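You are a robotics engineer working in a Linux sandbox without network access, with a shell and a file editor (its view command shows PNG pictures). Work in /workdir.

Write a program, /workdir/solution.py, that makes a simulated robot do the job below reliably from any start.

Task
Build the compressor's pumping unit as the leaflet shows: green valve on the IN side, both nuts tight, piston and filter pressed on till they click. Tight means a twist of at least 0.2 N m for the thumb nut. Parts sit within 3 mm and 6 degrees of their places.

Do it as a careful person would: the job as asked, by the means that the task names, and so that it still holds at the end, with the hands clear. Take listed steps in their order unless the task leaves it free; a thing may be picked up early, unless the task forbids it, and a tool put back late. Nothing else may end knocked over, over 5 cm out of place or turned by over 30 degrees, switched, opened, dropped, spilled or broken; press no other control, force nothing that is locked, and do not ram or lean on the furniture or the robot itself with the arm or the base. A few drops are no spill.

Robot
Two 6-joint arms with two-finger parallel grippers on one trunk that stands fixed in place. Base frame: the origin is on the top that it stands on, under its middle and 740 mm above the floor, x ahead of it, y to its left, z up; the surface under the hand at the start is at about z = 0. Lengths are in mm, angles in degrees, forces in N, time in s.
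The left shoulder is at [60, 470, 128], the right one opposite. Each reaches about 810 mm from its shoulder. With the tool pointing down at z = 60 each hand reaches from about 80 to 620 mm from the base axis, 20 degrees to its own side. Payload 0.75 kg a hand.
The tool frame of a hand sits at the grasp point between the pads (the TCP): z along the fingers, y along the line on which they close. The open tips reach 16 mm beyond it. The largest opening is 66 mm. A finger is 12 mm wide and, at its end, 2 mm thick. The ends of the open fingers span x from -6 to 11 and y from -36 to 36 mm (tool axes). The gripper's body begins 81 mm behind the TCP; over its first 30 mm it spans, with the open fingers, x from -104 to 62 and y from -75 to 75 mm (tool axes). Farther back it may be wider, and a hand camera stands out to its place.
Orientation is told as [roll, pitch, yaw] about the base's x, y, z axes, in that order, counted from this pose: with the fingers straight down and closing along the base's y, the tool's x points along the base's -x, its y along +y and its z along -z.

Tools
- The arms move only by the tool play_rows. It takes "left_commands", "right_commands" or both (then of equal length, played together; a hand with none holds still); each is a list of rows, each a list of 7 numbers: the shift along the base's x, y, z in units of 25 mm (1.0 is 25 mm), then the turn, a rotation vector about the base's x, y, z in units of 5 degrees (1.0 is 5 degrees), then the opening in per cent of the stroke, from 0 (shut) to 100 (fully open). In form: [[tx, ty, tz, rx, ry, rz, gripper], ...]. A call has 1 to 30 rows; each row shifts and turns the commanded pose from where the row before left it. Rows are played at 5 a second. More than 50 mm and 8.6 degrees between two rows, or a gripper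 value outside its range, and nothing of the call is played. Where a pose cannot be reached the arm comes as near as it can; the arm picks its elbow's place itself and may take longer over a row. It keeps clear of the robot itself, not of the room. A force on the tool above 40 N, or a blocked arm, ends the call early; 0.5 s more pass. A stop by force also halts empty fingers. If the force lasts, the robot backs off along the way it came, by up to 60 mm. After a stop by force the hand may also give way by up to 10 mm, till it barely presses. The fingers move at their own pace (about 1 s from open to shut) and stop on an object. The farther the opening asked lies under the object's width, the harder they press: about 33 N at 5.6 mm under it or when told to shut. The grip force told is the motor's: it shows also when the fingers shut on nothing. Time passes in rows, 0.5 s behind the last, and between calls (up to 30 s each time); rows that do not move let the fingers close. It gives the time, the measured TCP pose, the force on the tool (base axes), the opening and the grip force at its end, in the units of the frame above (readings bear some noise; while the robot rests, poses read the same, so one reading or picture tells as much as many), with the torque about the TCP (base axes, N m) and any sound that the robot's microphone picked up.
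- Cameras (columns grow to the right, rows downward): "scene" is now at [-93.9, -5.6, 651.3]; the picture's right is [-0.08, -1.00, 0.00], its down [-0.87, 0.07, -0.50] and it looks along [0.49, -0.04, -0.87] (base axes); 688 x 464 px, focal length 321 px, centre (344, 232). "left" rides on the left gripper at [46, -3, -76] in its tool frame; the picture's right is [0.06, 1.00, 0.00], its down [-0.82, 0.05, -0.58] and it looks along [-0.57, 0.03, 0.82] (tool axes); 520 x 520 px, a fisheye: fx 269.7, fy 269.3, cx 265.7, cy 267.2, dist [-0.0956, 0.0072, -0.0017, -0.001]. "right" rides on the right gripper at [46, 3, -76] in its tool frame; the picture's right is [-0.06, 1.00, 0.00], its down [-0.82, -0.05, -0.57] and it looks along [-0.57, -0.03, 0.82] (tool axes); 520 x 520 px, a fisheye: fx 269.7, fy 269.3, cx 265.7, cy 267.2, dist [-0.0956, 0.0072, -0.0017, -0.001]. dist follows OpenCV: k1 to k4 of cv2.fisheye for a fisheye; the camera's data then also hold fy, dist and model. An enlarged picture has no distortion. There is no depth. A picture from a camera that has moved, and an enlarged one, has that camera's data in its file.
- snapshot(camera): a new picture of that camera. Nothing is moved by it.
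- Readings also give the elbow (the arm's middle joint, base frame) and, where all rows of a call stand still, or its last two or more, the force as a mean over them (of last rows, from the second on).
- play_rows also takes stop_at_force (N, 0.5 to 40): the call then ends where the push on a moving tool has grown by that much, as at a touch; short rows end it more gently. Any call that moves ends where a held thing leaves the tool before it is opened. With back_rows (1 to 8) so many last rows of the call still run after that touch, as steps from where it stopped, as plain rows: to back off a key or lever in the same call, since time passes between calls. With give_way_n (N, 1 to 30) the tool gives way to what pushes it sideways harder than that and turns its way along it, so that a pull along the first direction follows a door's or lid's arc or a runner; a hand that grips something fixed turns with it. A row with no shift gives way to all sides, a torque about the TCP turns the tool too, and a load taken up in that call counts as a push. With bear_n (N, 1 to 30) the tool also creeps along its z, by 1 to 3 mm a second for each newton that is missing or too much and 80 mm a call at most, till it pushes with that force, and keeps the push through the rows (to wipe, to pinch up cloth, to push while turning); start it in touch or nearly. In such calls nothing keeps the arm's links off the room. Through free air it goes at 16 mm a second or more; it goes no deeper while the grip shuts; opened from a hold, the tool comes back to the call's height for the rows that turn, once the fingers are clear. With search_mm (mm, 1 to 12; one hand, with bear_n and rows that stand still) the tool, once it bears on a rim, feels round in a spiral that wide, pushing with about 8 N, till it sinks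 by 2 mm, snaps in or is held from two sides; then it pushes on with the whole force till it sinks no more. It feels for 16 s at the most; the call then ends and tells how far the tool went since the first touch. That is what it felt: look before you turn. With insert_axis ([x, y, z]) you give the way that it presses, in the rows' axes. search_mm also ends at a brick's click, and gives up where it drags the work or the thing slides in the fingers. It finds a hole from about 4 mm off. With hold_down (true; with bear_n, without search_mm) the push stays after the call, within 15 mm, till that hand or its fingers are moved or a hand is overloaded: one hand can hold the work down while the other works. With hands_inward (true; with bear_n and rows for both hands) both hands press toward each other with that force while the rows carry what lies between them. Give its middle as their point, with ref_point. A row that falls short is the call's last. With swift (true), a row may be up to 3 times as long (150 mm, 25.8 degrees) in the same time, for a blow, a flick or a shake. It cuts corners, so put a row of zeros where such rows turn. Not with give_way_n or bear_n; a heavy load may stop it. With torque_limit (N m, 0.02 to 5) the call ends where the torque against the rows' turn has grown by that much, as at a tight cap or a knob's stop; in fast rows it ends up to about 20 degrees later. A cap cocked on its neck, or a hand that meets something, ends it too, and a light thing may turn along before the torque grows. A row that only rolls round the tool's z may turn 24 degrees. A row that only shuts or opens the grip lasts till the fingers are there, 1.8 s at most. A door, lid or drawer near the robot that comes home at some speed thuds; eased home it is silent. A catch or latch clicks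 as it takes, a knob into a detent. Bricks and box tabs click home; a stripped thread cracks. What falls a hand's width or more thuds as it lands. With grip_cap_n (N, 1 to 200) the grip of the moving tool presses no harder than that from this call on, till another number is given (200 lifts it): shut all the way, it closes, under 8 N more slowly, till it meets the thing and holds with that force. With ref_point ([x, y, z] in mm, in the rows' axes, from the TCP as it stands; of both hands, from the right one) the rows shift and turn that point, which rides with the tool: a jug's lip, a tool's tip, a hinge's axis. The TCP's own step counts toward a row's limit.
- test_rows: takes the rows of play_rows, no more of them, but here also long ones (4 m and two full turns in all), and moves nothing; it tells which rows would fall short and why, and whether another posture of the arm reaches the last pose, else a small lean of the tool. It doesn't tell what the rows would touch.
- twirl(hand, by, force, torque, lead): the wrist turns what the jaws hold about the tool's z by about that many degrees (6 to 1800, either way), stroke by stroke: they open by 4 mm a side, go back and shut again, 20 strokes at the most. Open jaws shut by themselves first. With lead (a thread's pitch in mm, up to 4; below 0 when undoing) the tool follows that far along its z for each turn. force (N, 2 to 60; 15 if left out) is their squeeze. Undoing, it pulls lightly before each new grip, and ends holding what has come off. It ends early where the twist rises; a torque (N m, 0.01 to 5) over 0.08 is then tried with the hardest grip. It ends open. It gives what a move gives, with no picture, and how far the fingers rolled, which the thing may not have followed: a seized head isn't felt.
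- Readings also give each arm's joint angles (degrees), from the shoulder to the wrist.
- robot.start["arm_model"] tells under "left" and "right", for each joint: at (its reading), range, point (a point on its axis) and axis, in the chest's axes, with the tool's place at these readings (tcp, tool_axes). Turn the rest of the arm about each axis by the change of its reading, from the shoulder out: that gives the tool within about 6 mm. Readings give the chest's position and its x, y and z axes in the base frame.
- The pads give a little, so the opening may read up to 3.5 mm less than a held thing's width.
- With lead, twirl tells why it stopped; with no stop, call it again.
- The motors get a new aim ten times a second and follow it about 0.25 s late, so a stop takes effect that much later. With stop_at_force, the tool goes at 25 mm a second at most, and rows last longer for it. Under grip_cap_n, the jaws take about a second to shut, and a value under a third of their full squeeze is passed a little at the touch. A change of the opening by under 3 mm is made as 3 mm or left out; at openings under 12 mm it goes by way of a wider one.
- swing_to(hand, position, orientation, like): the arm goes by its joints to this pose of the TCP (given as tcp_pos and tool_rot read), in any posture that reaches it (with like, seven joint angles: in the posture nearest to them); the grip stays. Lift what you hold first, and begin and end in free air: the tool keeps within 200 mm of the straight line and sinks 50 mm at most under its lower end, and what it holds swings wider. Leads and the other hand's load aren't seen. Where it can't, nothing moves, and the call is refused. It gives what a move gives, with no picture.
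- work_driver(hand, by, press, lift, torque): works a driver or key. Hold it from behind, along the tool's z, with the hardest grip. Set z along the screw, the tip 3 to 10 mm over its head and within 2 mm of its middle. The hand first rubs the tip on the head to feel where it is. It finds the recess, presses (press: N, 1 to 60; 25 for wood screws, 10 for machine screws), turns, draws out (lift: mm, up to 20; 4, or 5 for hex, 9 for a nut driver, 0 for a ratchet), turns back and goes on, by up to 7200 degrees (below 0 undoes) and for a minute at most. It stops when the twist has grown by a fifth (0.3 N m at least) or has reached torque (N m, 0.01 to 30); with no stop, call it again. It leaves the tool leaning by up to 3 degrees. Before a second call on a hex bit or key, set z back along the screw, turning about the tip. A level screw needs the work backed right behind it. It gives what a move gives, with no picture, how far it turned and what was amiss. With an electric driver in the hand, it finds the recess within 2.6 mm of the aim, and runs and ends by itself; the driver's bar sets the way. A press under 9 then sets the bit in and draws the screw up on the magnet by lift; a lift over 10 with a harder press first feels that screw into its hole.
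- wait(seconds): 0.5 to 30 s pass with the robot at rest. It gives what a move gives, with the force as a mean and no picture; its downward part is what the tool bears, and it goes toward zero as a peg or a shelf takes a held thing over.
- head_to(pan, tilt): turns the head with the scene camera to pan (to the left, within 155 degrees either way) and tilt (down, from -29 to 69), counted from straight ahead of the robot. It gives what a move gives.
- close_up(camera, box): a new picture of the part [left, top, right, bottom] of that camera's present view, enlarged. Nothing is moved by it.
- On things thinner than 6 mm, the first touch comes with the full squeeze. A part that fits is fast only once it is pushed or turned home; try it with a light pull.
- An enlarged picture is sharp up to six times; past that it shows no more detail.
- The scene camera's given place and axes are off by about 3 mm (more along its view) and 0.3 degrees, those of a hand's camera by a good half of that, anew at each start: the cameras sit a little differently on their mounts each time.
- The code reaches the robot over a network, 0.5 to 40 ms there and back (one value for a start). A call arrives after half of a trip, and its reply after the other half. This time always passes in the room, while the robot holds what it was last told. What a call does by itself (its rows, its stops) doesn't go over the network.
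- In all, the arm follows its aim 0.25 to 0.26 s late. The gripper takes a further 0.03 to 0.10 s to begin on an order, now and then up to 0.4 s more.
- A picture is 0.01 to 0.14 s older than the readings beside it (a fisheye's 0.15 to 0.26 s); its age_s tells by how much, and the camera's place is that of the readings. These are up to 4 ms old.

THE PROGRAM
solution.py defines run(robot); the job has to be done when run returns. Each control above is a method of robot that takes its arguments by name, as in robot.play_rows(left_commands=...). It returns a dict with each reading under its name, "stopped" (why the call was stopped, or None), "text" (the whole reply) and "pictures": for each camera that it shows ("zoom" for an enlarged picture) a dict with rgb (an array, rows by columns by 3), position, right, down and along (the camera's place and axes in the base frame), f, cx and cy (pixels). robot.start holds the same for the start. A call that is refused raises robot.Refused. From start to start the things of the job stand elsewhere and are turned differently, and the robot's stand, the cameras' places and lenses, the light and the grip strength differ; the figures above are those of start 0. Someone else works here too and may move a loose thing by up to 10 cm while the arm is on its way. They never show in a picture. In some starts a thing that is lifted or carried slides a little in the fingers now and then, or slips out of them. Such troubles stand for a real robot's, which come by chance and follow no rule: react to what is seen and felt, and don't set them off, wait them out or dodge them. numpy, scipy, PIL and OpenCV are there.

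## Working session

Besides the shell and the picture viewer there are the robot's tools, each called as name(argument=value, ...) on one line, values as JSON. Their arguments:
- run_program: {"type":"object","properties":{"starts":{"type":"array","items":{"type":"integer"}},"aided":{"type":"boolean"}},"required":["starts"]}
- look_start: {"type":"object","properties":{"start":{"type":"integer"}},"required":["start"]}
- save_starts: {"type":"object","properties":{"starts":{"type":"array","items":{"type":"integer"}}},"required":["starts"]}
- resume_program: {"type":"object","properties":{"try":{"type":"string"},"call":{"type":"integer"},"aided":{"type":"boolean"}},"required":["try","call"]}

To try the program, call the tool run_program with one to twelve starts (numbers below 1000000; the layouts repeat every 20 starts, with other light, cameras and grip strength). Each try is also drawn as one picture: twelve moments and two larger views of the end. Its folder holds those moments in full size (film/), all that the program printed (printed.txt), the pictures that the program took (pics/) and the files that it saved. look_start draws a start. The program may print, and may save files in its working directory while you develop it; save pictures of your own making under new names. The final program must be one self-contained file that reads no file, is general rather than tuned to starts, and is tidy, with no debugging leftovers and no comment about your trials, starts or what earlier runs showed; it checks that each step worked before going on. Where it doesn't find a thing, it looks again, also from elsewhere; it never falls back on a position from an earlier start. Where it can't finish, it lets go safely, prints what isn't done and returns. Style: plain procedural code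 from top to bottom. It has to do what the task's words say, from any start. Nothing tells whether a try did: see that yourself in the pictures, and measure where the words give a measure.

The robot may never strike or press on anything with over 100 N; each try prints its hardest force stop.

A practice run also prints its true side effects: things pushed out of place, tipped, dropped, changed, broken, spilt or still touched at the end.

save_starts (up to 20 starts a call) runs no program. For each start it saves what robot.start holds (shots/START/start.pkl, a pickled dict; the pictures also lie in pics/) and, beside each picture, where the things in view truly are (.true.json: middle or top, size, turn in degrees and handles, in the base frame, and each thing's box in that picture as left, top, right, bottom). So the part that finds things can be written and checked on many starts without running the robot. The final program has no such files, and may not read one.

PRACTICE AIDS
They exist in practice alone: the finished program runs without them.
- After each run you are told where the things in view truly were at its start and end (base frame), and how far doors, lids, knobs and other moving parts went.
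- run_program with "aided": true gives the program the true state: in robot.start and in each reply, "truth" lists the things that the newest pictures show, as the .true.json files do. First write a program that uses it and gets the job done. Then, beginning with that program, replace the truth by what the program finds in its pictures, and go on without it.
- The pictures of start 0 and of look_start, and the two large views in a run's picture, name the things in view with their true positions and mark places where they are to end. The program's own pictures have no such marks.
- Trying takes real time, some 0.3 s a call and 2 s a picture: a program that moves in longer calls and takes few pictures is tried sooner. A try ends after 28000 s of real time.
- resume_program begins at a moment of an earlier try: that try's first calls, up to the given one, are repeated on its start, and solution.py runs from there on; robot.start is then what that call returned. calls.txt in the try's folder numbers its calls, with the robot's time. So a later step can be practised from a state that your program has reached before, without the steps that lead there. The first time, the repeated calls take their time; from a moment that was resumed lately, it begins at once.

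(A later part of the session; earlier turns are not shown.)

run_program(starts=[160,161,162,163,164,165,166,167,168,169,170,171])

```text
start 160: the program ran to its end; ended at 1277 s after 797 calls; force stops 0; side effects: none; picture: runs/075_start160/film.png
truly, at the start (base frame, mm): cylinder liner middle [447.0, 167.0, 25.0], turned 58.0 degrees; finned cylinder middle [386.0, 326.0, 23.0], turned 18.0 degrees; valve plate middle [451.0, -27.0, 5.0], turned -94.0 degrees; inlet valve middle [116.0, -75.0, 10.0], turned 42.0 degrees; outlet valve middle [219.0, -205.0, 10.0], turned -43.0 degrees; cylinder head middle [205.0, -332.0, 18.0], turned -13.0 degrees; black spacer middle [298.0, -91.0, 4.0], turned -96.0 degrees; black spacer middle [463.0, -229.0, 4.0], turned -155.0 degrees; piston middle [268.0, 235.0, 14.0], turned 77.0 degrees; thumb nut middle [272.0, -201.0, 7.0], turned 159.0 degrees; thumb nut middle [211.0, -28.0, 7.0], turned -103.0 degrees; intake filter middle [203.0, -82.0, 15.0], turned -14.0 degrees; pump crankcase middle [330.0, 30.0, 81.0], turned -90.0 degrees; leaflet middle [626.0, 60.0, 133.0], turned -97.0 degrees
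truly, at the end (base frame, mm): finned cylinder middle [316.0, 28.0, 89.0], turned 87.0 degrees; valve plate middle [316.0, 28.0, 117.0], turned -93.0 degrees; cylinder head middle [316.0, 27.0, 140.0], turned 87.0 degrees; black spacer middle [315.0, -6.0, 150.0], turned -69.0 degrees; thumb nut middle [315.0, -6.0, 160.0], turned -144.0 degrees; thumb nut middle [319.0, 61.0, 160.0], turned 90.0 degrees; intake filter middle [316.0, 27.0, 168.0], turned 37.0 degrees; pressure gauge middle [290.0, 673.0, 43.0], turned -90.0 degrees; regulator bonnet middle [405.0, 670.0, 32.0], turned -90.0 degrees; wooden stand middle [290.0, 725.0, 11.0], turned -90.0 degrees; blue coupler middle [290.0, 777.0, 34.0], turned -90.0 degrees; valve plunger middle [380.0, 800.0, 25.0], turned -90.0 degrees
Trouble with the finned cylinder: the finned cylinder is not where it was
Trouble with the valve plate: stopped in row 7 (right hand): the held thing left the tool; the commanded pose

start 161: the program ran to its end; ended at 1091 s after 785 calls; force stops 0; side effects: none; picture: runs/075_start161/film.png
truly, at the start (base frame, mm): cylinder liner middle [87.0, 198.0, 25.0], turned -176.0 degrees; finned cylinder middle [393.0, 225.0, 23.0], turned -110.0 degrees; valve plate middle [258.0, 354.0, 5.0], turned 2.0 degrees; inlet valve middle [202.0, -225.0, 10.0], turned 93.0 degrees; outlet valve middle [391.0, -127.0, 10.0], turned -68.0 degrees; cylinder head middle [420.0, -8.0, 18.0], turned 176.0 degrees; black spacer middle [432.0, -102.0, 4.0], turned -64.0 degrees; black spacer middle [387.0, 61.0, 4.0], turned 120.0 degrees; piston middle [423.0, 367.0, 14.0], turned 152.0 degrees; thumb nut middle [298.0, -59.0, 7.0], turned 39.0 degrees; thumb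 nut middle [374.0, -171.0, 7.0], turned -155.0 degrees; intake filter middle [337.0, -260.0, 15.0], turned 168.0 degrees; pump crankcase middle [280.0, 80.0, 81.0], turned -90.0 degrees; leaflet middle [605.0, 98.0, 133.0], turned -97.0 degrees
truly, at the end (base frame, mm): cylinder liner middle [270.0, 80.0, 87.0], turned 95.0 degrees; finned cylinder middle [306.0, 243.0, 26.0], turned 16.0 degrees; valve plate middle [258.0, 354.0, 5.0], turned 2.0 degrees; inlet valve middle [202.0, -225.0, 10.0], turned 93.0 degrees; outlet valve middle [391.0, -127.0, 10.0], turned -68.0 degrees; cylinder head middle [420.0, -8.0, 18.0], turned 176.0 degrees; black spacer middle [387.0, 61.0, 4.0], turned 120.0 degrees; piston middle [270.0, 80.0, 86.0], turned 97.0 degrees; thumb nut middle [298.0, -59.0, 7.0], turned 39.0 degrees; thumb nut middle [374.0, -171.0, 7.0], turned -155.0 degrees; intake filter middle [337.0, -260.0, 15.0], turned 168.0 degrees; pressure gauge middle [240.0, 723.0, 43.0], turned -90.0 degrees; regulator bonnet middle [355.0, 720.0, 32.0], turned -90.0 degrees; wooden stand middle [240.0, 775.0, 11.0], turned -90.0 degrees; blue coupler middle [240.0, 827.0, 34.0], turned -90.0 degrees
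Trouble with the piston: stopped in row 6 (left hand): the held thing left the tool; the commanded pose i
Trouble with the finned cylinder: stopped in row 5 (left hand): the held thing left the tool; the commanded pose i
Trouble with the finned cylinder: stopped in row 6 (left hand): the held thing left the tool; the commanded pose i
Trouble with the finned cylinder: the finned cylinder is not where it was
Trouble with the finned cylinder: the finned cylinder is not where it was
Trouble with the finned cylinder: there is no finned cylinder that a hand can get at
Trouble with the finned cylinder: there is no finned cylinder that a hand can get at
Trouble with the finned cylinder: there is no finned cylinder that a hand can get at
Trouble with the finned cylinder: the finned cylinder is not where it was
Not done: finned cylinder, valve plate, green valve, red valve, head, spacer, spacer, nut, nut, filter

start 162: the program ran to its end; ended at 1361 s after 756 calls; force stops 0; side effects: none; picture: runs/075_start162/film.png
truly, at the start (base frame, mm): cylinder liner middle [489.0, 392.0, 25.0], turned -88.0 degrees; finned cylinder middle [390.0, 205.0, 23.0], turned -82.0 degrees; valve plate middle [153.0, 148.0, 5.0], turned 59.0 degrees; inlet valve middle [413.0, -306.0, 10.0], turned -2.0 degrees; outlet valve middle [193.0, -193.0, 10.0], turned 13.0 degrees; cylinder head middle [83.0, -112.0, 18.0], turned -165.0 degrees; black spacer middle [108.0, -285.0, 4.0], turned -126.0 degrees; black spacer middle [352.0, -63.0, 4.0], turned -128.0 degrees; piston middle [185.0, 313.0, 14.0], turned -134.0 degrees; thumb nut middle [433.0, -79.0, 7.0], turned 150.0 degrees; thumb nut middle [334.0, -200.0, 7.0], turned 130.0 degrees; intake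 filter middle [94.0, 28.0, 15.0], turned 36.0 degrees; pump crankcase middle [280.0, 80.0, 81.0], turned -90.0 degrees; leaflet middle [574.0, -41.0, 133.0], turned -87.0 degrees
truly, at the end (base frame, mm): finned cylinder middle [261.0, 90.0, 89.0], turned -92.0 degrees; valve plate middle [261.0, 89.0, 117.0], turned -92.0 degrees; cylinder head middle [261.0, 88.0, 140.0], turned 88.0 degrees; thumb nut middle [263.0, 123.0, 160.0], turned -89.0 degrees; thumb nut middle [260.0, 55.0, 160.0], turned -80.0 degrees; intake filter middle [261.0, 88.0, 168.0], turned 5.0 degrees; pressure gauge middle [240.0, 723.0, 43.0], turned -90.0 degrees; regulator bonnet middle [355.0, 720.0, 32.0], turned -90.0 degrees; wooden stand middle [240.0, 775.0, 11.0], turned -90.0 degrees

start 163: the program ran to its end; ended at 1104 s after 645 calls; force stops 0; side effects: none; picture: runs/075_start163/film.png
truly, at the start (base frame, mm): cylinder liner middle [251.0, 226.0, 25.0], turned -49.0 degrees; finned cylinder middle [359.0, 438.0, 23.0], turned -170.0 degrees; valve plate middle [219.0, 361.0, 5.0], turned 59.0 degrees; inlet valve middle [132.0, -100.0, 10.0], turned 164.0 degrees; outlet valve middle [269.0, -163.0, 10.0], turned -118.0 degrees; cylinder head middle [91.0, -210.0, 18.0], turned 157.0 degrees; black spacer middle [325.0, -279.0, 4.0], turned 143.0 degrees; black spacer middle [348.0, -73.0, 4.0], turned 167.0 degrees; piston middle [325.0, 269.0, 14.0], turned 48.0 degrees; thumb nut middle [232.0, -66.0, 7.0], turned 81.0 degrees; thumb nut middle [410.0, -1.0, 7.0], turned 142.0 degrees; intake filter middle [183.0, -180.0, 15.0], turned 172.0 degrees; pump crankcase middle [280.0, 80.0, 81.0], turned -90.0 degrees; leaflet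 middle [576.0, 172.0, 133.0], turned -92.0 degrees
truly, at the end (base frame, mm): finned cylinder middle [268.0, 84.0, 89.0], turned 89.0 degrees; valve plate middle [268.0, 84.0, 117.0], turned 89.0 degrees; cylinder head middle [268.0, 83.0, 140.0], turned 89.0 degrees; thumb nut middle [269.0, 117.0, 160.0], turned -143.0 degrees; thumb nut middle [267.0, 49.0, 160.0], turned -97.0 degrees; intake filter middle [268.0, 83.0, 168.0], turned 27.0 degrees; pressure gauge middle [240.0, 723.0, 43.0], turned -90.0 degrees; regulator bonnet middle [355.0, 720.0, 32.0], turned -90.0 degrees; wooden stand middle [240.0, 775.0, 11.0], turned -90.0 degrees

start 164: the program ran to its end; ended at 1621 s after 1028 calls; force stops 1, the hardest at 40 N; side effects: none; picture: runs/075_start164/film.png
truly, at the start (base frame, mm): cylinder liner middle [201.0, 357.0, 25.0], turned 50.0 degrees; finned cylinder middle [162.0, 238.0, 23.0], turned -25.0 degrees; valve plate middle [259.0, 74.0, 5.0], turned -157.0 degrees; inlet valve middle [114.0, -220.0, 10.0], turned -148.0 degrees; outlet valve middle [157.0, 137.0, 10.0], turned -38.0 degrees; cylinder head middle [240.0, -163.0, 18.0], turned 26.0 degrees; black spacer middle [22.0, 123.0, 4.0], turned -8.0 degrees; black spacer middle [-49.0, -198.0, 4.0], turned -2.0 degrees; piston middle [39.0, 286.0, 14.0], turned 106.0 degrees; thumb nut middle [236.0, -69.0, 7.0], turned 157.0 degrees; thumb nut middle [420.0, -219.0, 7.0], turned -144.0 degrees; intake filter middle [128.0, -274.0, 15.0], turned -156.0 degrees; leaflet middle [452.0, 52.0, 133.0], turned -96.0 degrees; pump crankcase middle [130.0, 30.0, 81.0], turned -90.0 degrees
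truly, at the end (base frame, mm): finned cylinder middle [153.0, 32.0, 89.0], turned 87.0 degrees; valve plate middle [153.0, 32.0, 117.0], turned 86.0 degrees; cylinder head middle [153.0, 32.0, 140.0], turned 87.0 degrees; black spacer middle [155.0, 65.0, 150.0], turned -12.0 degrees; black spacer middle [151.0, -2.0, 150.0], turned -81.0 degrees; thumb nut middle [155.0, 66.0, 160.0], turned 114.0 degrees; thumb nut middle [151.0, -2.0, 160.0], turned -68.0 degrees; intake filter middle [153.0, 32.0, 168.0], turned 8.0 degrees; regulator bonnet middle [205.0, 670.0, 32.0], turned -90.0 degrees
Trouble with the red valve: stopped in row 2 (left hand): the force on the tool passed its limit at 40 N (th

start 165: the program ran to its end; ended at 1630 s after 967 calls; force stops 0; side effects: none; picture: runs/075_start165/film.png
truly, at the start (base frame, mm): cylinder liner middle [84.0, 192.0, 25.0], turned -123.0 degrees; finned cylinder middle [353.0, 26.0, 23.0], turned 176.0 degrees; valve plate middle [454.0, 257.0, 5.0], turned -150.0 degrees; inlet valve middle [155.0, 96.0, 10.0], turned 148.0 degrees; outlet valve middle [140.0, -107.0, 10.0], turned 35.0 degrees; cylinder head middle [17.0, -120.0, 18.0], turned -13.0 degrees; black spacer middle [354.0, -191.0, 4.0], turned -140.0 degrees; black spacer middle [296.0, -399.0, 4.0], turned 118.0 degrees; piston middle [265.0, 327.0, 14.0], turned 137.0 degrees; thumb nut middle [313.0, -209.0, 7.0], turned -92.0 degrees; thumb nut middle [359.0, -288.0, 7.0], turned 132.0 degrees; intake filter middle [70.0, -241.0, 15.0], turned 99.0 degrees; pump crankcase middle [230.0, -20.0, 81.0], turned -90.0 degrees; leaflet middle [540.0, -36.0, 133.0], turned -87.0 degrees
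truly, at the end (base frame, mm): cylinder liner middle [218.0, -31.0, 87.0], turned -67.0 degrees; finned cylinder middle [218.0, -32.0, 89.0], turned 87.0 degrees; valve plate middle [218.0, -30.0, 117.0], turned -93.0 degrees; inlet valve middle [219.0, -19.0, 126.0], turned 176.0 degrees; outlet valve middle [218.0, -42.0, 126.0], turned 120.0 degrees; cylinder head middle [217.0, -31.0, 140.0], turned -93.0 degrees; piston middle [218.0, -31.0, 86.0], turned 74.0 degrees; thumb nut middle [217.0, -65.0, 160.0], turned 146.0 degrees; thumb nut middle [220.0, 3.0, 160.0], turned -60.0 degrees; intake filter middle [217.0, -31.0, 168.0], turned 60.0 degrees; pressure gauge middle [190.0, 623.0, 43.0], turned -90.0 degrees; regulator bonnet middle [305.0, 620.0, 32.0], turned -90.0 degrees; wooden stand middle [190.0, 675.0, 11.0], turned -90.0 degrees; valve plunger middle [280.0, 750.0, 25.0], turned -90.0 degrees
Trouble with the nut: the nut is not where it was
Trouble with the nut: the nut is not on the pump
Trouble with the nut: the nut does not get tight

start 166: the program ran to its end; ended at 1312 s after 772 calls; force stops 0; side effects: none; picture: runs/075_start166/film.png
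truly, at the start (base frame, mm): cylinder liner middle [308.0, 386.0, 25.0], turned -10.0 degrees; finned cylinder middle [330.0, 199.0, 23.0], turned -54.0 degrees; valve plate middle [85.0, 236.0, 5.0], turned -8.0 degrees; inlet valve middle [270.0, -282.0, 10.0], turned 117.0 degrees; outlet valve middle [372.0, -167.0, 10.0], turned -100.0 degrees; cylinder head middle [477.0, -306.0, 18.0], turned 90.0 degrees; black spacer middle [172.0, -308.0, 4.0], turned 168.0 degrees; black spacer middle [308.0, -121.0, 4.0], turned 63.0 degrees; piston middle [261.0, 101.0, 14.0], turned 158.0 degrees; thumb nut middle [328.0, -329.0, 7.0], turned -132.0 degrees; thumb nut middle [323.0, -188.0, 7.0], turned -87.0 degrees; intake filter middle [352.0, -78.0, 15.0], turned 2.0 degrees; pump crankcase middle [230.0, -20.0, 81.0], turned -90.0 degrees; leaflet middle [520.0, -11.0, 133.0], turned -95.0 degrees
truly, at the end (base frame, mm): finned cylinder middle [219.0, -24.0, 89.0], turned -91.0 degrees; valve plate middle [218.0, -25.0, 117.0], turned 89.0 degrees; outlet valve middle [218.0, -37.0, 126.0], turned -161.0 degrees; cylinder head middle [218.0, -26.0, 140.0], turned -91.0 degrees; piston middle [219.0, -25.0, 86.0], turned 141.0 degrees; thumb nut middle [219.0, 9.0, 160.0], turned 35.0 degrees; thumb nut middle [218.0, -59.0, 160.0], turned 53.0 degrees; intake filter middle [218.0, -26.0, 168.0], turned 172.0 degrees; pressure gauge middle [190.0, 623.0, 43.0], turned -90.0 degrees; regulator bonnet middle [305.0, 620.0, 32.0], turned -90.0 degrees; wooden stand middle [190.0, 675.0, 11.0], turned -90.0 degrees; blue coupler middle [190.0, 727.0, 34.0], turned -90.0 degrees; valve plunger middle [280.0, 750.0, 25.0], turned -90.0 degrees
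Trouble with the nut: the nut is not where it was

start 167: the program ran to its end; ended at 1226 s after 744 calls; force stops 0; side effects: none; picture: runs/075_start167/film.png
truly, at the start (base frame, mm): cylinder liner middle [283.0, 336.0, 25.0], turned -133.0 degrees; finned cylinder middle [353.0, 245.0, 23.0], turned 165.0 degrees; valve plate middle [402.0, 113.0, 5.0], turned -64.0 degrees; inlet valve middle [146.0, 16.0, 10.0], turned -75.0 degrees; outlet valve middle [186.0, 29.0, 10.0], turned -94.0 degrees; cylinder head middle [242.0, -171.0, 18.0], turned -23.0 degrees; black spacer middle [333.0, -201.0, 4.0], turned 8.0 degrees; black spacer middle [438.0, -121.0, 4.0], turned 180.0 degrees; piston middle [263.0, 224.0, 14.0], turned 62.0 degrees; thumb nut middle [326.0, -344.0, 7.0], turned 129.0 degrees; thumb nut middle [439.0, -43.0, 7.0], turned 120.0 degrees; intake filter middle [11.0, -180.0, 15.0], turned 77.0 degrees; pump crankcase middle [280.0, -20.0, 81.0], turned -90.0 degrees; leaflet middle [587.0, 100.0, 133.0], turned -85.0 degrees
truly, at the end (base frame, mm): cylinder liner middle [267.0, -24.0, 87.0], turned 157.0 degrees; finned cylinder middle [266.0, -23.0, 89.0], turned -90.0 degrees; valve plate middle [267.0, -24.0, 117.0], turned -91.0 degrees; inlet valve middle [267.0, -13.0, 126.0], turned -14.0 degrees; outlet valve middle [267.0, -35.0, 126.0], turned -95.0 degrees; cylinder head middle [266.0, -25.0, 140.0], turned 90.0 degrees; black spacer middle [267.0, 9.0, 150.0], turned 22.0 degrees; black spacer middle [266.0, -58.0, 150.0], turned -166.0 degrees; thumb nut middle [267.0, 10.0, 160.0], turned -37.0 degrees; thumb nut middle [266.0, -58.0, 160.0], turned -94.0 degrees; intake filter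 middle [266.0, -25.0, 168.0], turned 47.0 degrees; pressure gauge middle [240.0, 623.0, 43.0], turned -90.0 degrees; regulator bonnet middle [355.0, 620.0, 32.0], turned -90.0 degrees; wooden stand middle [240.0, 675.0, 11.0], turned -90.0 degrees; blue coupler middle [240.0, 727.0, 34.0], turned -90.0 degrees; valve plunger middle [330.0, 750.0, 25.0], turned -90.0 degrees
Trouble with the nut: stopped in row 7 (right hand): the held thing left the tool; the commanded pose

start 168: the program ran to its end; ended at 1365 s after 819 calls; force stops 1, the hardest at 40 N; side effects: none; picture: runs/075_start168/film.png
truly, at the start (base frame, mm): cylinder liner middle [236.0, 152.0, 25.0], turned -22.0 degrees; finned cylinder middle [427.0, 205.0, 23.0], turned -116.0 degrees; valve plate middle [334.0, 245.0, 5.0], turned -100.0 degrees; inlet valve middle [272.0, -154.0, 10.0], turned 91.0 degrees; outlet valve middle [510.0, 65.0, 10.0], turned 118.0 degrees; cylinder head middle [391.0, -176.0, 18.0], turned -92.0 degrees; black spacer middle [321.0, -158.0, 4.0], turned 163.0 degrees; black spacer middle [238.0, -36.0, 4.0], turned 58.0 degrees; piston middle [493.0, 308.0, 14.0], turned 17.0 degrees; thumb nut middle [149.0, -69.0, 7.0], turned -76.0 degrees; thumb nut middle [340.0, -354.0, 7.0], turned -24.0 degrees; intake filter middle [440.0, 106.0, 15.0], turned -121.0 degrees; pump crankcase middle [330.0, 30.0, 81.0], turned -90.0 degrees; leaflet middle [652.0, -26.0, 133.0], turned -89.0 degrees
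truly, at the end (base frame, mm): finned cylinder middle [319.0, 33.0, 89.0], turned 89.0 degrees; valve plate middle [319.0, 32.0, 117.0], turned -90.0 degrees; cylinder head middle [319.0, 32.0, 140.0], turned -90.0 degrees; black spacer middle [319.0, -1.0, 150.0], turned 178.0 degrees; thumb nut middle [319.0, 66.0, 160.0], turned 150.0 degrees; thumb nut middle [318.0, -2.0, 160.0], turned 69.0 degrees; intake filter middle [319.0, 32.0, 168.0], turned -41.0 degrees; pressure gauge middle [290.0, 673.0, 43.0], turned -90.0 degrees; regulator bonnet middle [405.0, 670.0, 32.0], turned -90.0 degrees; wooden stand middle [290.0, 725.0, 11.0], turned -90.0 degrees; blue coupler middle [290.0, 777.0, 34.0], turned -90.0 degrees; valve plunger middle [380.0, 800.0, 25.0], turned -90.0 degrees
Trouble with the liner: the liner is not where it was
Trouble with the nut: stopped in row 3 (right hand): the force on the tool passed its limit at 40 N (t

start 169: the program ran to its end; ended at 1277 s after 717 calls; force stops 0; side effects: none; picture: runs/075_start169/film.png
truly, at the start (base frame, mm): cylinder liner middle [191.0, 205.0, 25.0], turned -37.0 degrees; finned cylinder middle [290.0, 317.0, 23.0], turned 162.0 degrees; valve plate middle [335.0, 82.0, 5.0], turned 78.0 degrees; inlet valve middle [317.0, -127.0, 10.0], turned 49.0 degrees; outlet valve middle [379.0, -138.0, 10.0], turned -26.0 degrees; cylinder head middle [197.0, -460.0, 18.0], turned -85.0 degrees; black spacer middle [482.0, -245.0, 4.0], turned 31.0 degrees; black spacer middle [271.0, -169.0, 4.0], turned 152.0 degrees; piston middle [157.0, -190.0, 14.0], turned -142.0 degrees; thumb nut middle [95.0, -124.0, 7.0], turned -12.0 degrees; thumb nut middle [321.0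, -440.0, 7.0], turned 83.0 degrees; intake filter middle [238.0, -214.0, 15.0], turned 0.0 degrees; pump crankcase middle [230.0, -70.0, 81.0], turned -90.0 degrees; leaflet middle [521.0, 15.0, 133.0], turned -92.0 degrees
truly, at the end (base frame, mm): finned cylinder middle [217.0, -68.0, 89.0], turned -91.0 degrees; valve plate middle [217.0, -68.0, 117.0], turned 89.0 degrees; inlet valve middle [218.0, -56.0, 126.0], turned 124.0 degrees; outlet valve middle [217.0, -79.0, 126.0], turned -88.0 degrees; cylinder head middle [217.0, -68.0, 140.0], turned 89.0 degrees; black spacer middle [217.0, -102.0, 150.0], turned 178.0 degrees; piston middle [217.0, -69.0, 86.0], turned -160.0 degrees; thumb nut middle [217.0, -103.0, 160.0], turned 95.0 degrees; thumb nut middle [218.0, -35.0, 160.0], turned -133.0 degrees; intake filter middle [217.0, -68.0, 168.0], turned -18.0 degrees; pressure gauge middle [190.0, 573.0, 43.0], turned -90.0 degrees; regulator bonnet middle [305.0, 570.0, 32.0], turned -90.0 degrees; wooden stand middle [190.0, 625.0, 11.0], turned -90.0 degrees; blue coupler middle [190.0, 677.0, 34.0], turned -90.0 degrees; valve plunger middle [280.0, 700.0, 25.0], turned -90.0 degrees
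Trouble with the nut: stopped in row 6 (right hand): the held thing left the tool; the commanded pose

start 170: the program ran to its end; ended at 1211 s after 711 calls; force stops 0; side effects: none; picture: runs/075_start170/film.png
truly, at the start (base frame, mm): cylinder liner middle [256.0, 205.0, 25.0], turned -145.0 degrees; finned cylinder middle [319.0, 16.0, 23.0], turned -163.0 degrees; valve plate middle [172.0, 132.0, 5.0], turned -1.0 degrees; inlet valve middle [394.0, -170.0, 10.0], turned -18.0 degrees; outlet valve middle [301.0, -344.0, 10.0], turned -114.0 degrees; cylinder head middle [428.0, -409.0, 18.0], turned -176.0 degrees; black spacer middle [205.0, -461.0, 4.0], turned 4.0 degrees; black spacer middle [408.0, -12.0, 4.0], turned -22.0 degrees; piston middle [44.0, 187.0, 14.0], turned 105.0 degrees; thumb nut middle [173.0, -391.0, 7.0], turned -83.0 degrees; thumb nut middle [304.0, -404.0, 7.0], turned 107.0 degrees; intake filter middle [112.0, -70.0, 15.0], turned -50.0 degrees; regulator bonnet middle [305.0, 520.0, 32.0], turned -90.0 degrees; pressure gauge middle [190.0, 523.0, 43.0], turned -90.0 degrees; valve plunger middle [280.0, 650.0, 25.0], turned -90.0 degrees; wooden stand middle [190.0, 575.0, 11.0], turned -90.0 degrees
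truly, at the end (base frame, mm): cylinder liner middle [220.0, -119.0, 87.0], turned -144.0 degrees; finned cylinder middle [220.0, -119.0, 89.0], turned -90.0 degrees; valve plate middle [220.0, -119.0, 117.0], turned 90.0 degrees; inlet valve middle [220.0, -107.0, 126.0], turned 32.0 degrees; cylinder head middle [220.0, -119.0, 140.0], turned -90.0 degrees; black spacer middle [220.0, -153.0, 150.0], turned -23.0 degrees; piston middle [220.0, -119.0, 86.0], turned -179.0 degrees; thumb nut middle [220.0, -153.0, 160.0], turned 56.0 degrees; thumb nut middle [220.0, -85.0, 160.0], turned -69.0 degrees; intake filter middle [220.0, -119.0, 168.0], turned -71.0 degrees; pressure gauge middle [190.0, 523.0, 43.0], turned -90.0 degrees; regulator bonnet middle [305.0, 520.0, 32.0], turned -90.0 degrees; blue coupler middle [190.0, 627.0, 34.0], turned -90.0 degrees; wooden stand middle [190.0, 575.0, 11.0], turned -90.0 degrees; valve plunger middle [280.0, 650.0, 25.0], turned -90.0 degrees; regulator block middle [210.0, 800.0, 19.0], turned -90.0 degrees

start 171: the program ran to its end; ended at 1305 s after 809 calls; force stops 0; side effects: none; picture: runs/075_start171/film.png
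truly, at the start (base frame, mm): cylinder liner middle [142.0, 114.0, 25.0], turned -6.0 degrees; finned cylinder middle [463.0, 52.0, 23.0], turned 95.0 degrees; valve plate middle [425.0, 331.0, 5.0], turned 81.0 degrees; inlet valve middle [337.0, -331.0, 10.0], turned -173.0 degrees; outlet valve middle [354.0, 197.0, 10.0], turned 37.0 degrees; cylinder head middle [146.0, -101.0, 18.0], turned -177.0 degrees; black spacer middle [458.0, 154.0, 4.0], turned 8.0 degrees; black spacer middle [362.0, -142.0, 4.0], turned -73.0 degrees; piston middle [309.0, 320.0, 14.0], turned 167.0 degrees; thumb nut middle [247.0, -207.0, 7.0], turned 170.0 degrees; thumb nut middle [389.0, -244.0, 7.0], turned -6.0 degrees; intake filter middle [268.0, -93.0, 15.0], turned 163.0 degrees; pump crankcase middle [330.0, 30.0, 81.0], turned -90.0 degrees; leaflet middle [666.0, 52.0, 133.0], turned -89.0 degrees
truly, at the end (base frame, mm): finned cylinder middle [317.0, 23.0, 89.0], turned -94.0 degrees; valve plate middle [317.0, 23.0, 117.0], turned 86.0 degrees; cylinder head middle [317.0, 22.0, 140.0], turned 86.0 degrees; black spacer middle [315.0, -10.0, 150.0], turned -63.0 degrees; thumb nut middle [319.0, 57.0, 160.0], turned -45.0 degrees; thumb nut middle [314.0, -11.0, 160.0], turned 68.0 degrees; intake filter middle [317.0, 22.0, 168.0], turned -62.0 degrees; pressure gauge middle [290.0, 673.0, 43.0], turned -90.0 degrees; regulator bonnet middle [405.0, 670.0, 32.0], turned -90.0 degrees; wooden stand middle [290.0, 725.0, 11.0], turned -90.0 degrees; blue coupler middle [290.0, 777.0, 34.0], turned -90.0 degrees; valve plunger middle [380.0, 800.0, 25.0], turned -90.0 degrees
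```

View /workdir/runs/075_start161/film.png

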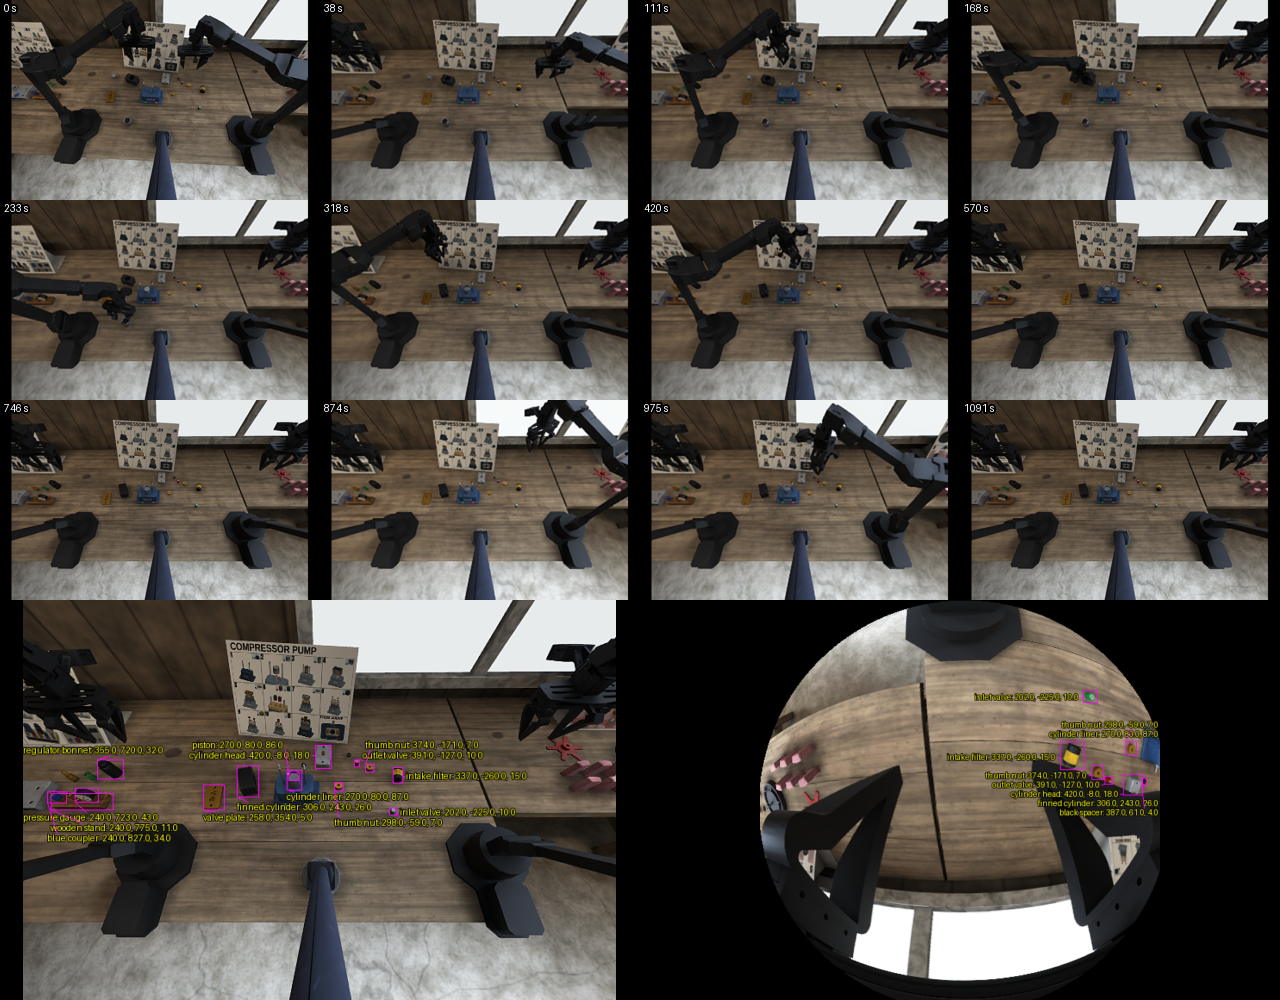

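```bash
cd /workdir; cp -r dev/src dev/src_075; cp solution.py dev/solution_075.py; ls runs/075_start161 runs/075_start161/film; ls runs/075_start161/pics | wc -l; ls runs/075_start161/pics | tail -5; head -5 runs/075_start161/calls.txt; grep -n -i "left the tool\|thud\|stopped" runs/075_start161/calls.txt | cut -c1-200
```

```text
runs/075_start161:
calls.txt
film
film.png
pics
printed.txt
solution.py

runs/075_start161/film:
00_0s.png
01_38s.png
02_111s.png
03_168s.png
04_233s.png
05_318s.png
06_420s.png
07_570s.png
08_746s.png
09_874s.png
10_975s.png
11_1091s.png
558
822_zoom.png
827_left.json
827_left.png
828_zoom.json
828_zoom.png
1 4.0 s play_rows
2 7.7 s play_rows
3 8.8 s head_to
4 8.8 s snapshot
5 8.9 s close_up
```

```bash
cd /workdir; cat dev/src/40_shapes.py dev/src/57_finding.py
```

```text
# ---------------------------------------------------------------- shapes
# A part's frame stands at the middle of its foot, z up, x along its length. A shape has convex
# lumps (as corners and as planes), rims (edges that show in pictures) and round walls.

STUD_X, STUD_TOP, DECK, ROD_TOP, POCKET_X = 34.0, 162.0, 66.0, 86.6, 11.5
BLOCK, PITCH, NUT_TRAVEL = (35.0, 17.0), 1.0, 6.5
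TIGHT, SEATED, WRIST_FRICTION = 0.2, 0.12, 0.04  # N m


def contour(radius, z, x=0.0, straight=(0.0, 0.0), corners=48):
    """A closed polygon: a circle, or a rectangle with round corners."""
    a = (np.arange(corners + 1) + 0.5) * 2 * np.pi / corners
    ring = np.column_stack([np.cos(a), np.sin(a)])
    return np.column_stack([radius * ring + np.sign(ring) * straight + [x, 0], np.full(len(a), z)])


def trace(polygon, count=None):
    """Evenly spaced points along a polygon, each followed by its direction."""
    along = np.r_[0, np.cumsum(norm(np.diff(polygon, axis=0), axis=1))]
    count = count or int(np.clip(along[-1] / 1.5, 16, 90))
    marks = (np.arange(count) + 0.5) / count * along[-1]
    before, at, after = (np.column_stack([np.interp(marks + d, along, c) for c in np.transpose(polygon)])
                         for d in (-0.3, 0, 0.3))
    return np.hstack([at, unit(after - before)])


def rim(radius, z, x=0.0, straight=(0.0, 0.0)):
    return trace(contour(radius, z, x, straight))


def pair(radius, z, x=STUD_X):
    return np.vstack([rim(radius, z, -x), rim(radius, z, x)])


def prism(radius, low, high, x=0.0, straight=(0.0, 0.0)):
    return np.vstack([contour(radius, z, x, straight, 20) for z in (low, high)])


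def box(xs, ys, zs):
    return np.array([[x, y, z] for z in zs for x in xs for y in ys], float)


def hull(corners):
    """The planes of a convex lump, as rows of outward normal and offset."""
    return np.unique(ConvexHull(corners).equations.round(5), axis=0)


def shape(height, width, grip, lumps, rims, walls=(), length=None):
    """grip is the height at which the fingers take the part."""
    return SimpleNamespace(height=height, width=width, length=length or width, round=length is None, grip=grip,
                           lumps=lumps, solids=[hull(lump) for lump in lumps], rims=np.vstack(rims), walls=walls)


def cylinder(radius, height, grip, rims):
    return shape(height, 2 * radius, grip, [prism(radius, 0, height)], rims + [rim(radius, 0.8)],
                 [(radius, 1, height - 1.5, 0)])


def block(height, grip, rims, lumps=(), walls=()):
    return shape(height, 52.0, grip, [prism(9, 0, height, straight=BLOCK), *lumps],
                 rims + [rim(9, 0.6, straight=BLOCK)], walls, length=88.0)


VALVE = cylinder(8, 20, 14, [rim(2, 20), rim(5.5, 20), rim(7, 20), rim(8, 19)])
SHAPES = {
    "crankcase": shape(DECK, 100.0, 0,
                       [prism(9, 0, 7, straight=(64, 41)), prism(16, 0, DECK, straight=(42, 20)),
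                        prism(5, 50, ROD_TOP), prism(3, 50, STUD_TOP, -STUD_X), prism(3, 50, STUD_TOP, STUD_X),
                        box((-15, 15), (30, 70), (18, 50))],
                       [rim(15.7, DECK, straight=(42, 20)), rim(19.4, DECK), rim(3.2, ROD_TOP), pair(2.0, STUD_TOP),
                        rim(9, 6.6, straight=(64, 41))],
                       [(5, DECK, ROD_TOP - 3, 0), (3, DECK, STUD_TOP - 2, -STUD_X), (3, DECK, STUD_TOP - 2, STUD_X)],
                       length=146.0),
    "piston": cylinder(15.65, 28, 16, [rim(14.1, 28)] + [rim(15.65, z) for z in (26.5, 23.3, 21.85, 19.3, 17.85)]),
    "liner": cylinder(19, 50, 36, [rim(16, 48.8), rim(17.1, 50), rim(18, 50), rim(19, 49)]),
    "finned cylinder": block(46, 30, [rim(8.5, 46, straight=BLOCK), rim(20.8, 46), rim(19.5, 44.7), pair(5.1, 46),
                                      pair(3.6, 44.5)]),
    "valve plate": block(10, 5, [rim(8.4, 10, straight=BLOCK), pair(9.2, 10, POCKET_X), pair(4.6, 10)]),
    "green valve": VALVE,
    "red valve": VALVE,
    "head": block(24, 12, [rim(7, 24, straight=BLOCK), rim(9, 22, straight=BLOCK), pair(4.7, 24), pair(3.6, 23),
                           rim(3.4, 36), rim(4.8, 36), rim(6, 24.1)], [prism(6, 20, 36)], [(6, 24, 34, 0)]),
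    "spacer": cylinder(8, 8, 4, [rim(4.55, 8), rim(7.4, 8), rim(8, 7.4)]),
    "nut": cylinder(13, 13, 6, [rim(3.3, 12), rim(4.4, 13), rim(12.4, 13), rim(13, 12.4)]),
    "filter": shape(44, 30.0, 26, [prism(15, 0, 41), prism(13, 36, 44)],
                    [rim(7.7, 0), rim(15, 0.8), rim(15, 14), rim(15.5, 36), rim(13.1, 44)],
                    [(15, 1, 14, 0), (14.8, 14, 36, 0), (15.5, 36, 41, 0)]),
}

# A finger's cross-sections in the tool's frame: z, x from and to, and y from and to beyond the opening.
FINGER = [(16.0, -1.8, 8.1, 0.0, 2.15), (-38.0, -21.2, 21.1, 5.4, 19.4), (-54.0, -26.0, 30.0, 6.0, 27.0),
          (-81.0, -26.0, 31.0, 4.0, 27.0)]
PALM = [box((-28, 34), (-75, 75), (-80, -112)), box((-108, -28), (-24, 24), (-95, -140)),
        box((34, 62), (-14, 14), (-81, -111)), box((38, 54), (-14, 14), (-70, -81)),
        box((-36, 36), (-36, 36), (-112, -240))]


def finger_corners(section, opening, side):
    z, *span = section
    return box(span[:2], side * (opening / 2 + np.array(span[2:])), [z])


def finger_lumps(opening):
    return [np.vstack([finger_corners(a, opening, side), finger_corners(b, opening, side)])
            for side in (-1, 1) for a, b in zip(FINGER, FINGER[1:])]


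def placed_solids(solids, T):
    return [planes @ inv(T) for planes in solids]


def hidden(points, eye, solids, grow):
    """Which points the solids, grown by so much, hide from the eye."""
    out = np.zeros(len(points), bool)
    for planes in solids:
        here = points @ planes[:, :3].T + planes[:, 3] - grow
        there = planes[:, :3] @ eye + planes[:, 3] - grow
        t = here / (here - there + 1e-12)
        enter = np.where(here > 0, np.where(there > 0, 2.0, t), 0.0).max(1)
        leave = np.where((here <= 0) & (there > 0), t, 1.0).min(1)
        out |= (leave - enter) * norm(eye - points, axis=1) > (3.0 if grow < 0 else 0.0)
    return out


# ---------------------------------------------------------------- finding things by colour and outline

COATS = {"crankcase": [("blue", lump) for lump in SHAPES["crankcase"].lumps[:2]],
         "piston": [("grey", prism(15.65, 0, 26)), ("white", prism(15, 26, 28))],
         "head": [("grey", prism(9, 0, 22, straight=BLOCK)), ("white", prism(8, 22, 24, straight=BLOCK))],
         "filter": [("black", prism(15, 0, 14)), ("gold", prism(15, 14, 36)), ("black", prism(15, 36, 43))],
         **{kind: [(colour, SHAPES[kind].lumps[0])] for kind, colour in (
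             ("liner", "grey"), ("finned cylinder", "black"), ("valve plate", "gold"), ("spacer", "black"),
             ("nut", "gold"))},
         **{colour + " valve": [(colour, prism(8, 0, 19.5)), ("white", prism(5.2, 19.5, 20))]
            for colour in ("green", "red")}}


def colours(flat):
    """How surely, from 0 to 1, each pixel of a flattened picture has each colour, judged against the wood near it."""
    tone = blur(tones(flat.rgb), 0.7)
    ground = usual = wood_tone(tone, flat.seen)
    for tolerance in ([1.2, 0.22, 0.08], [0.5, 0.1, 0.05]):
        wood = (flat.seen & np.all(abs(tone - ground) < tolerance, axis=2)).astype(np.float32)[..., None]
        sums = cv2.resize(np.dstack([tone * wood, wood]), None, fx=0.1, fy=0.1, interpolation=cv2.INTER_AREA)
        sums = cv2.resize(blur(sums, 3.5) + 0.01 * blur(sums, 15), MAP_SIZE[::-1]) + 1e-4 * np.r_[usual, 1]
        ground = sums[..., :3] / sums[..., 3:]
    light, red, green = np.moveaxis(tone - ground, -1, 0)

    def ramp(value, low, high):
        return (np.clip((value - low) / (high - low), 0, 1) * flat.seen).astype(np.float32)

    plain = ramp(abs(green), 0.3, 0.2) * ramp(red, -0.8, -0.65)
    black = ramp(light + red, -0.4, -0.8) * ramp(red, 0.4, 0.2) * plain
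    return {"black": black, "grey": np.maximum(black, ramp(red, -0.04, -0.13) * plain),
            "white": ramp(red, -0.08, -0.18) * ramp(light, -0.6, -0.35) * plain,
            "gold": ramp(red, 0.25, 0.45) * ramp(green, 0.03, 0.1),
            "blue": ramp(red, -0.55, -0.75) * ramp(green, 0.3, 0.2),
            "green": ramp(green, 0.12, 0.3) * ramp(red, 0.5, 0.25),
            "red": ramp(green, -0.1, -0.25) * ramp(red, 0.2, 0.5)}


def disc(radius):
    return cv2.getStructuringElement(cv2.MORPH_ELLIPSE, (2 * int(radius) + 1,) * 2)


def cast(eye, lump):
    """The corners of a lump as the eye sees them against the bench."""
    return bench_points(eye, np.minimum(lump, [np.inf, np.inf, eye[2] - 15]), np.zeros(6))


def fill(image, points, value):
    cv2.fillConvexPoly(image, cv2.convexHull(np.rint(16 * points[:, ::-1]).astype(np.int32)), value, shift=4)


def blank(paints, eye, lumps, margin):
    """Wipes out what these lumps cover."""
    covered = np.zeros(MAP_SIZE, np.uint8)
    for lump in lumps:
        fill(covered, cast(eye, lump) - MAP_CORNER, 1)
    covered = cv2.dilate(covered, disc(margin)) > 0
    for paint in paints.values():
        paint[covered] = 0


def blobs(paints, least):
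    """The pixels of each patch that has any of these colours and at least this area."""
    mask = cv2.morphologyEx((np.max(paints, axis=0) > 0.5).astype(np.uint8), cv2.MORPH_CLOSE, disc(1))
    _, labels, stats, _ = cv2.connectedComponentsWithStats(cv2.morphologyEx(mask, cv2.MORPH_OPEN, disc(2)))
    return [np.argwhere(labels[top:top + height, left:left + width] == k) + [top, left]
            for k, (left, top, width, height, area) in enumerate(stats) if k and area >= least]


def resting(kind, x, y, heading, tip=0):
    """A part's pose on the bench with its middle over x, y: standing, or tipped about its y axis."""
    form, R = SHAPES[kind], rot([0, 0, heading]) @ rot([0, tip, 0])
    lowest = (np.vstack(form.lumps) @ R[2]).min()
    return pose([x, y, -lowest] - R[:, 2] * [form.height / 2, form.height / 2, 0], R)


def lumps_at(kind, T):
    return [apply(T, lump) for lump in SHAPES[kind].lumps]


def middle_of(kind, T):
    return apply(T, [0, 0, SHAPES[kind].height / 2])


def overlap(paints, eye, kind, T, reach):
    """Slides a part's picture over the colours, up to reach. Returns the best overlap and the pose there."""
    coats = sorted(((colour, apply(T, lump)) for colour, lump in COATS[kind]),
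                   key=lambda coat: -norm(coat[1].mean(0) - eye))
    outlines = [cast(eye, lump) - MAP_CORNER for _, lump in coats]
    low = np.floor(np.vstack(outlines).min(0)).astype(int) - 7
    size = np.ceil(np.vstack(outlines).max(0)).astype(int) + 8 - low
    drawn = np.zeros(size, np.uint8)
    for k, points in enumerate(outlines):
        fill(drawn, points - low, k + 1)
    cells = np.ix_(*(np.clip(np.arange(-reach, size[k] + reach) + low[k], 0, MAP_SIZE[k] - 1) for k in (0, 1)))
    near = [paints[colour][cells] for colour, _ in coats]
    halo = (cv2.dilate(drawn, disc(6)) > 0) & (drawn == 0)
    hits = sum(cv2.matchTemplate(paint, np.float32(drawn == k + 1), cv2.TM_CCORR) for k, paint in enumerate(near))
    score = hits / (np.sum(drawn > 0) + 2 * cv2.matchTemplate(np.max(near, axis=0), np.float32(halo), cv2.TM_CCORR))
    shift = np.array(np.unravel_index(score.argmax(), score.shape)) - reach
    return score.max(), shifted(T, np.r_[shift * (1 - middle_of(kind, T)[2] / eye[2]), 0])


def match(paints, eye, kind, blob, tip, headings):
    """The best overlap of a standing or tipped part with a patch, and the pose that gives it."""
    form = SHAPES[kind]
    x, y = eye[:2] + (blob.mean(0) + MAP_CORNER - eye[:2]) * (1 - form.height / 2 / eye[2])
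    reach = int(np.clip((np.ptp(blob, axis=0).max() - form.width) / 2, 6, 50))
    _, T = max((overlap(paints, eye, kind, resting(kind, x, y, heading, tip), reach) for heading in headings),
               key=lambda tried: tried[0])
    middle = pose(middle_of(kind, T))
    return max((overlap(paints, eye, kind, middle @ screw([0, 0, 0, 0, 0, by]) @ inv(middle) @ T, 3)
                for by in (range(-9, 10, 3) if len(headings) > 1 else [0])), key=lambda tried: tried[0])


def edge_fit(views, kind, T, blockers=()):
    """Fits a part on the bench to the edges in the view that shows it best. Returns its pose and their share."""
    form, corners = SHAPES[kind], np.vstack(lumps_at(kind, T))
    view = max(views, key=lambda view: in_picture(view, project(view, corners), 6).mean() * view.focal[0] ** 0.4)
    turns = not (form.round and abs(T[2, 2]) > 0.9)
    for spread in ([4, 4, 0.5, 0, 0, 4 * turns], [1, 1, 0.5, 0, 0, turns]):
        edges = visible_edges(view, [(form, T)], blockers)
        motion, share = fit_edges(view, edges, pose(middle_of(kind, T)), spread)
        T = motion @ T
    return T, share


def guesses(views, paints, kind, least):
    """Poses in which a part fits both the colours and the edges, each with how well it does."""
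    eye, area = views[0].pose[:3, 3], SHAPES[kind].width * SHAPES[kind].length
    lying = [(90, range(first, first + 90, 15)) for first in range(0, 360, 90)]
    ways = [(0, [0]), *lying] if SHAPES[kind].round else [(0, range(0, 180, 15))]
    for blob in blobs([paints[colour] for colour, _ in COATS[kind]], 0.35 * area):
        for tip, headings in ways if len(blob) < 5 * area + 8000 else ():
            score, T = match(paints, eye, kind, blob, tip, headings)
            if score > least:
                T, share = edge_fit(views, kind, T)
                yield SimpleNamespace(kind=kind, pose=T, place="bench", score=score, share=share,
                                      merit=score + share - 0.1 * (tip and kind != "filter"))


def identify(views, paints, wanted, refuted=()):
    """Finds parts of the wanted kinds, the surest first, and wipes them out of the colours.

    A guess counts for less where a closer look has refuted the like."""
    eye, wanted, found = views[0].pose[:3, 3], list(wanted), []
    for least in (1.55, 1.35):
        candidates = [guess for kind in set(wanted) for guess in guesses(views, paints, kind, 0.5)]
        for guess in candidates:
            guess.merit -= 0.2 * sum(kind == guess.kind and norm((T - guess.pose)[:3, 2:] * [20, 1]) < 10
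                                     for kind, T in refuted)
        for part in sorted(candidates, key=lambda guess: -guess.merit):
            unclaimed = overlap(paints, eye, part.kind, part.pose, 3)[0] > part.score - 0.12
            if part.kind in wanted and unclaimed and part.share > 0.7 and part.merit > least:
                wanted.remove(part.kind)
                found.append(part)
                blank(paints, eye, lumps_at(part.kind, part.pose), 2)
    return found


def easel_lumps(paints):
    """The leaning leaflet as steps, from its lower edge: the longest straight front of white on the far side."""
    white = cv2.morphologyEx(np.uint8(paints["white"] > 0.5), cv2.MORPH_CLOSE, disc(4))
    fronts = np.argwhere(white[1:] > white[:-1])
    x, y = (fronts[fronts[:, 0] > MAP_SIZE[0] / 2] + MAP_CORNER).T
    lines = [(np.convolve(np.bincount(np.int32(x - slope * y), minlength=9), np.ones(3), "same"), slope)
             for slope in np.linspace(-0.3, 0.3, 121)]
    votes, slope = max(lines, key=lambda line: line[0].max())
    if votes.max() < 150:
        return []
    on_line = y[abs(x - slope * y - votes.argmax() - 0.5) < 2.5]
    middle = np.argmax(np.convolve(np.bincount(on_line - MAP_CORNER[1], minlength=MAP_SIZE[1]), np.ones(415), "same"))
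    middle += MAP_CORNER[1]
    T = pose([votes.argmax() + slope * middle, middle, 0], rot([0, 0, -np.degrees(np.arctan(slope))]))
    return [apply(T, box((z / 2 - 9, 200), (-218, 218), (0, z + 10))) for z in range(0, 270, 10)]


def robot_lumps():
    """The arms' feet and the mast, which leans back."""
    foot = [prism(108, 0, 22), prism(68, 0, 150), box((-200, 0), (-68, 68), (0, 75))]
    return [lump + shoulder(hand) * [1, 1, 0] for hand in SIDE for lump in foot] + [
        prism(50, 0, 45), prism(38, 0, 105), prism(22, 0, 200, -12), prism(22, 0, 300, -42), prism(22, 0, 450, -75)]
```

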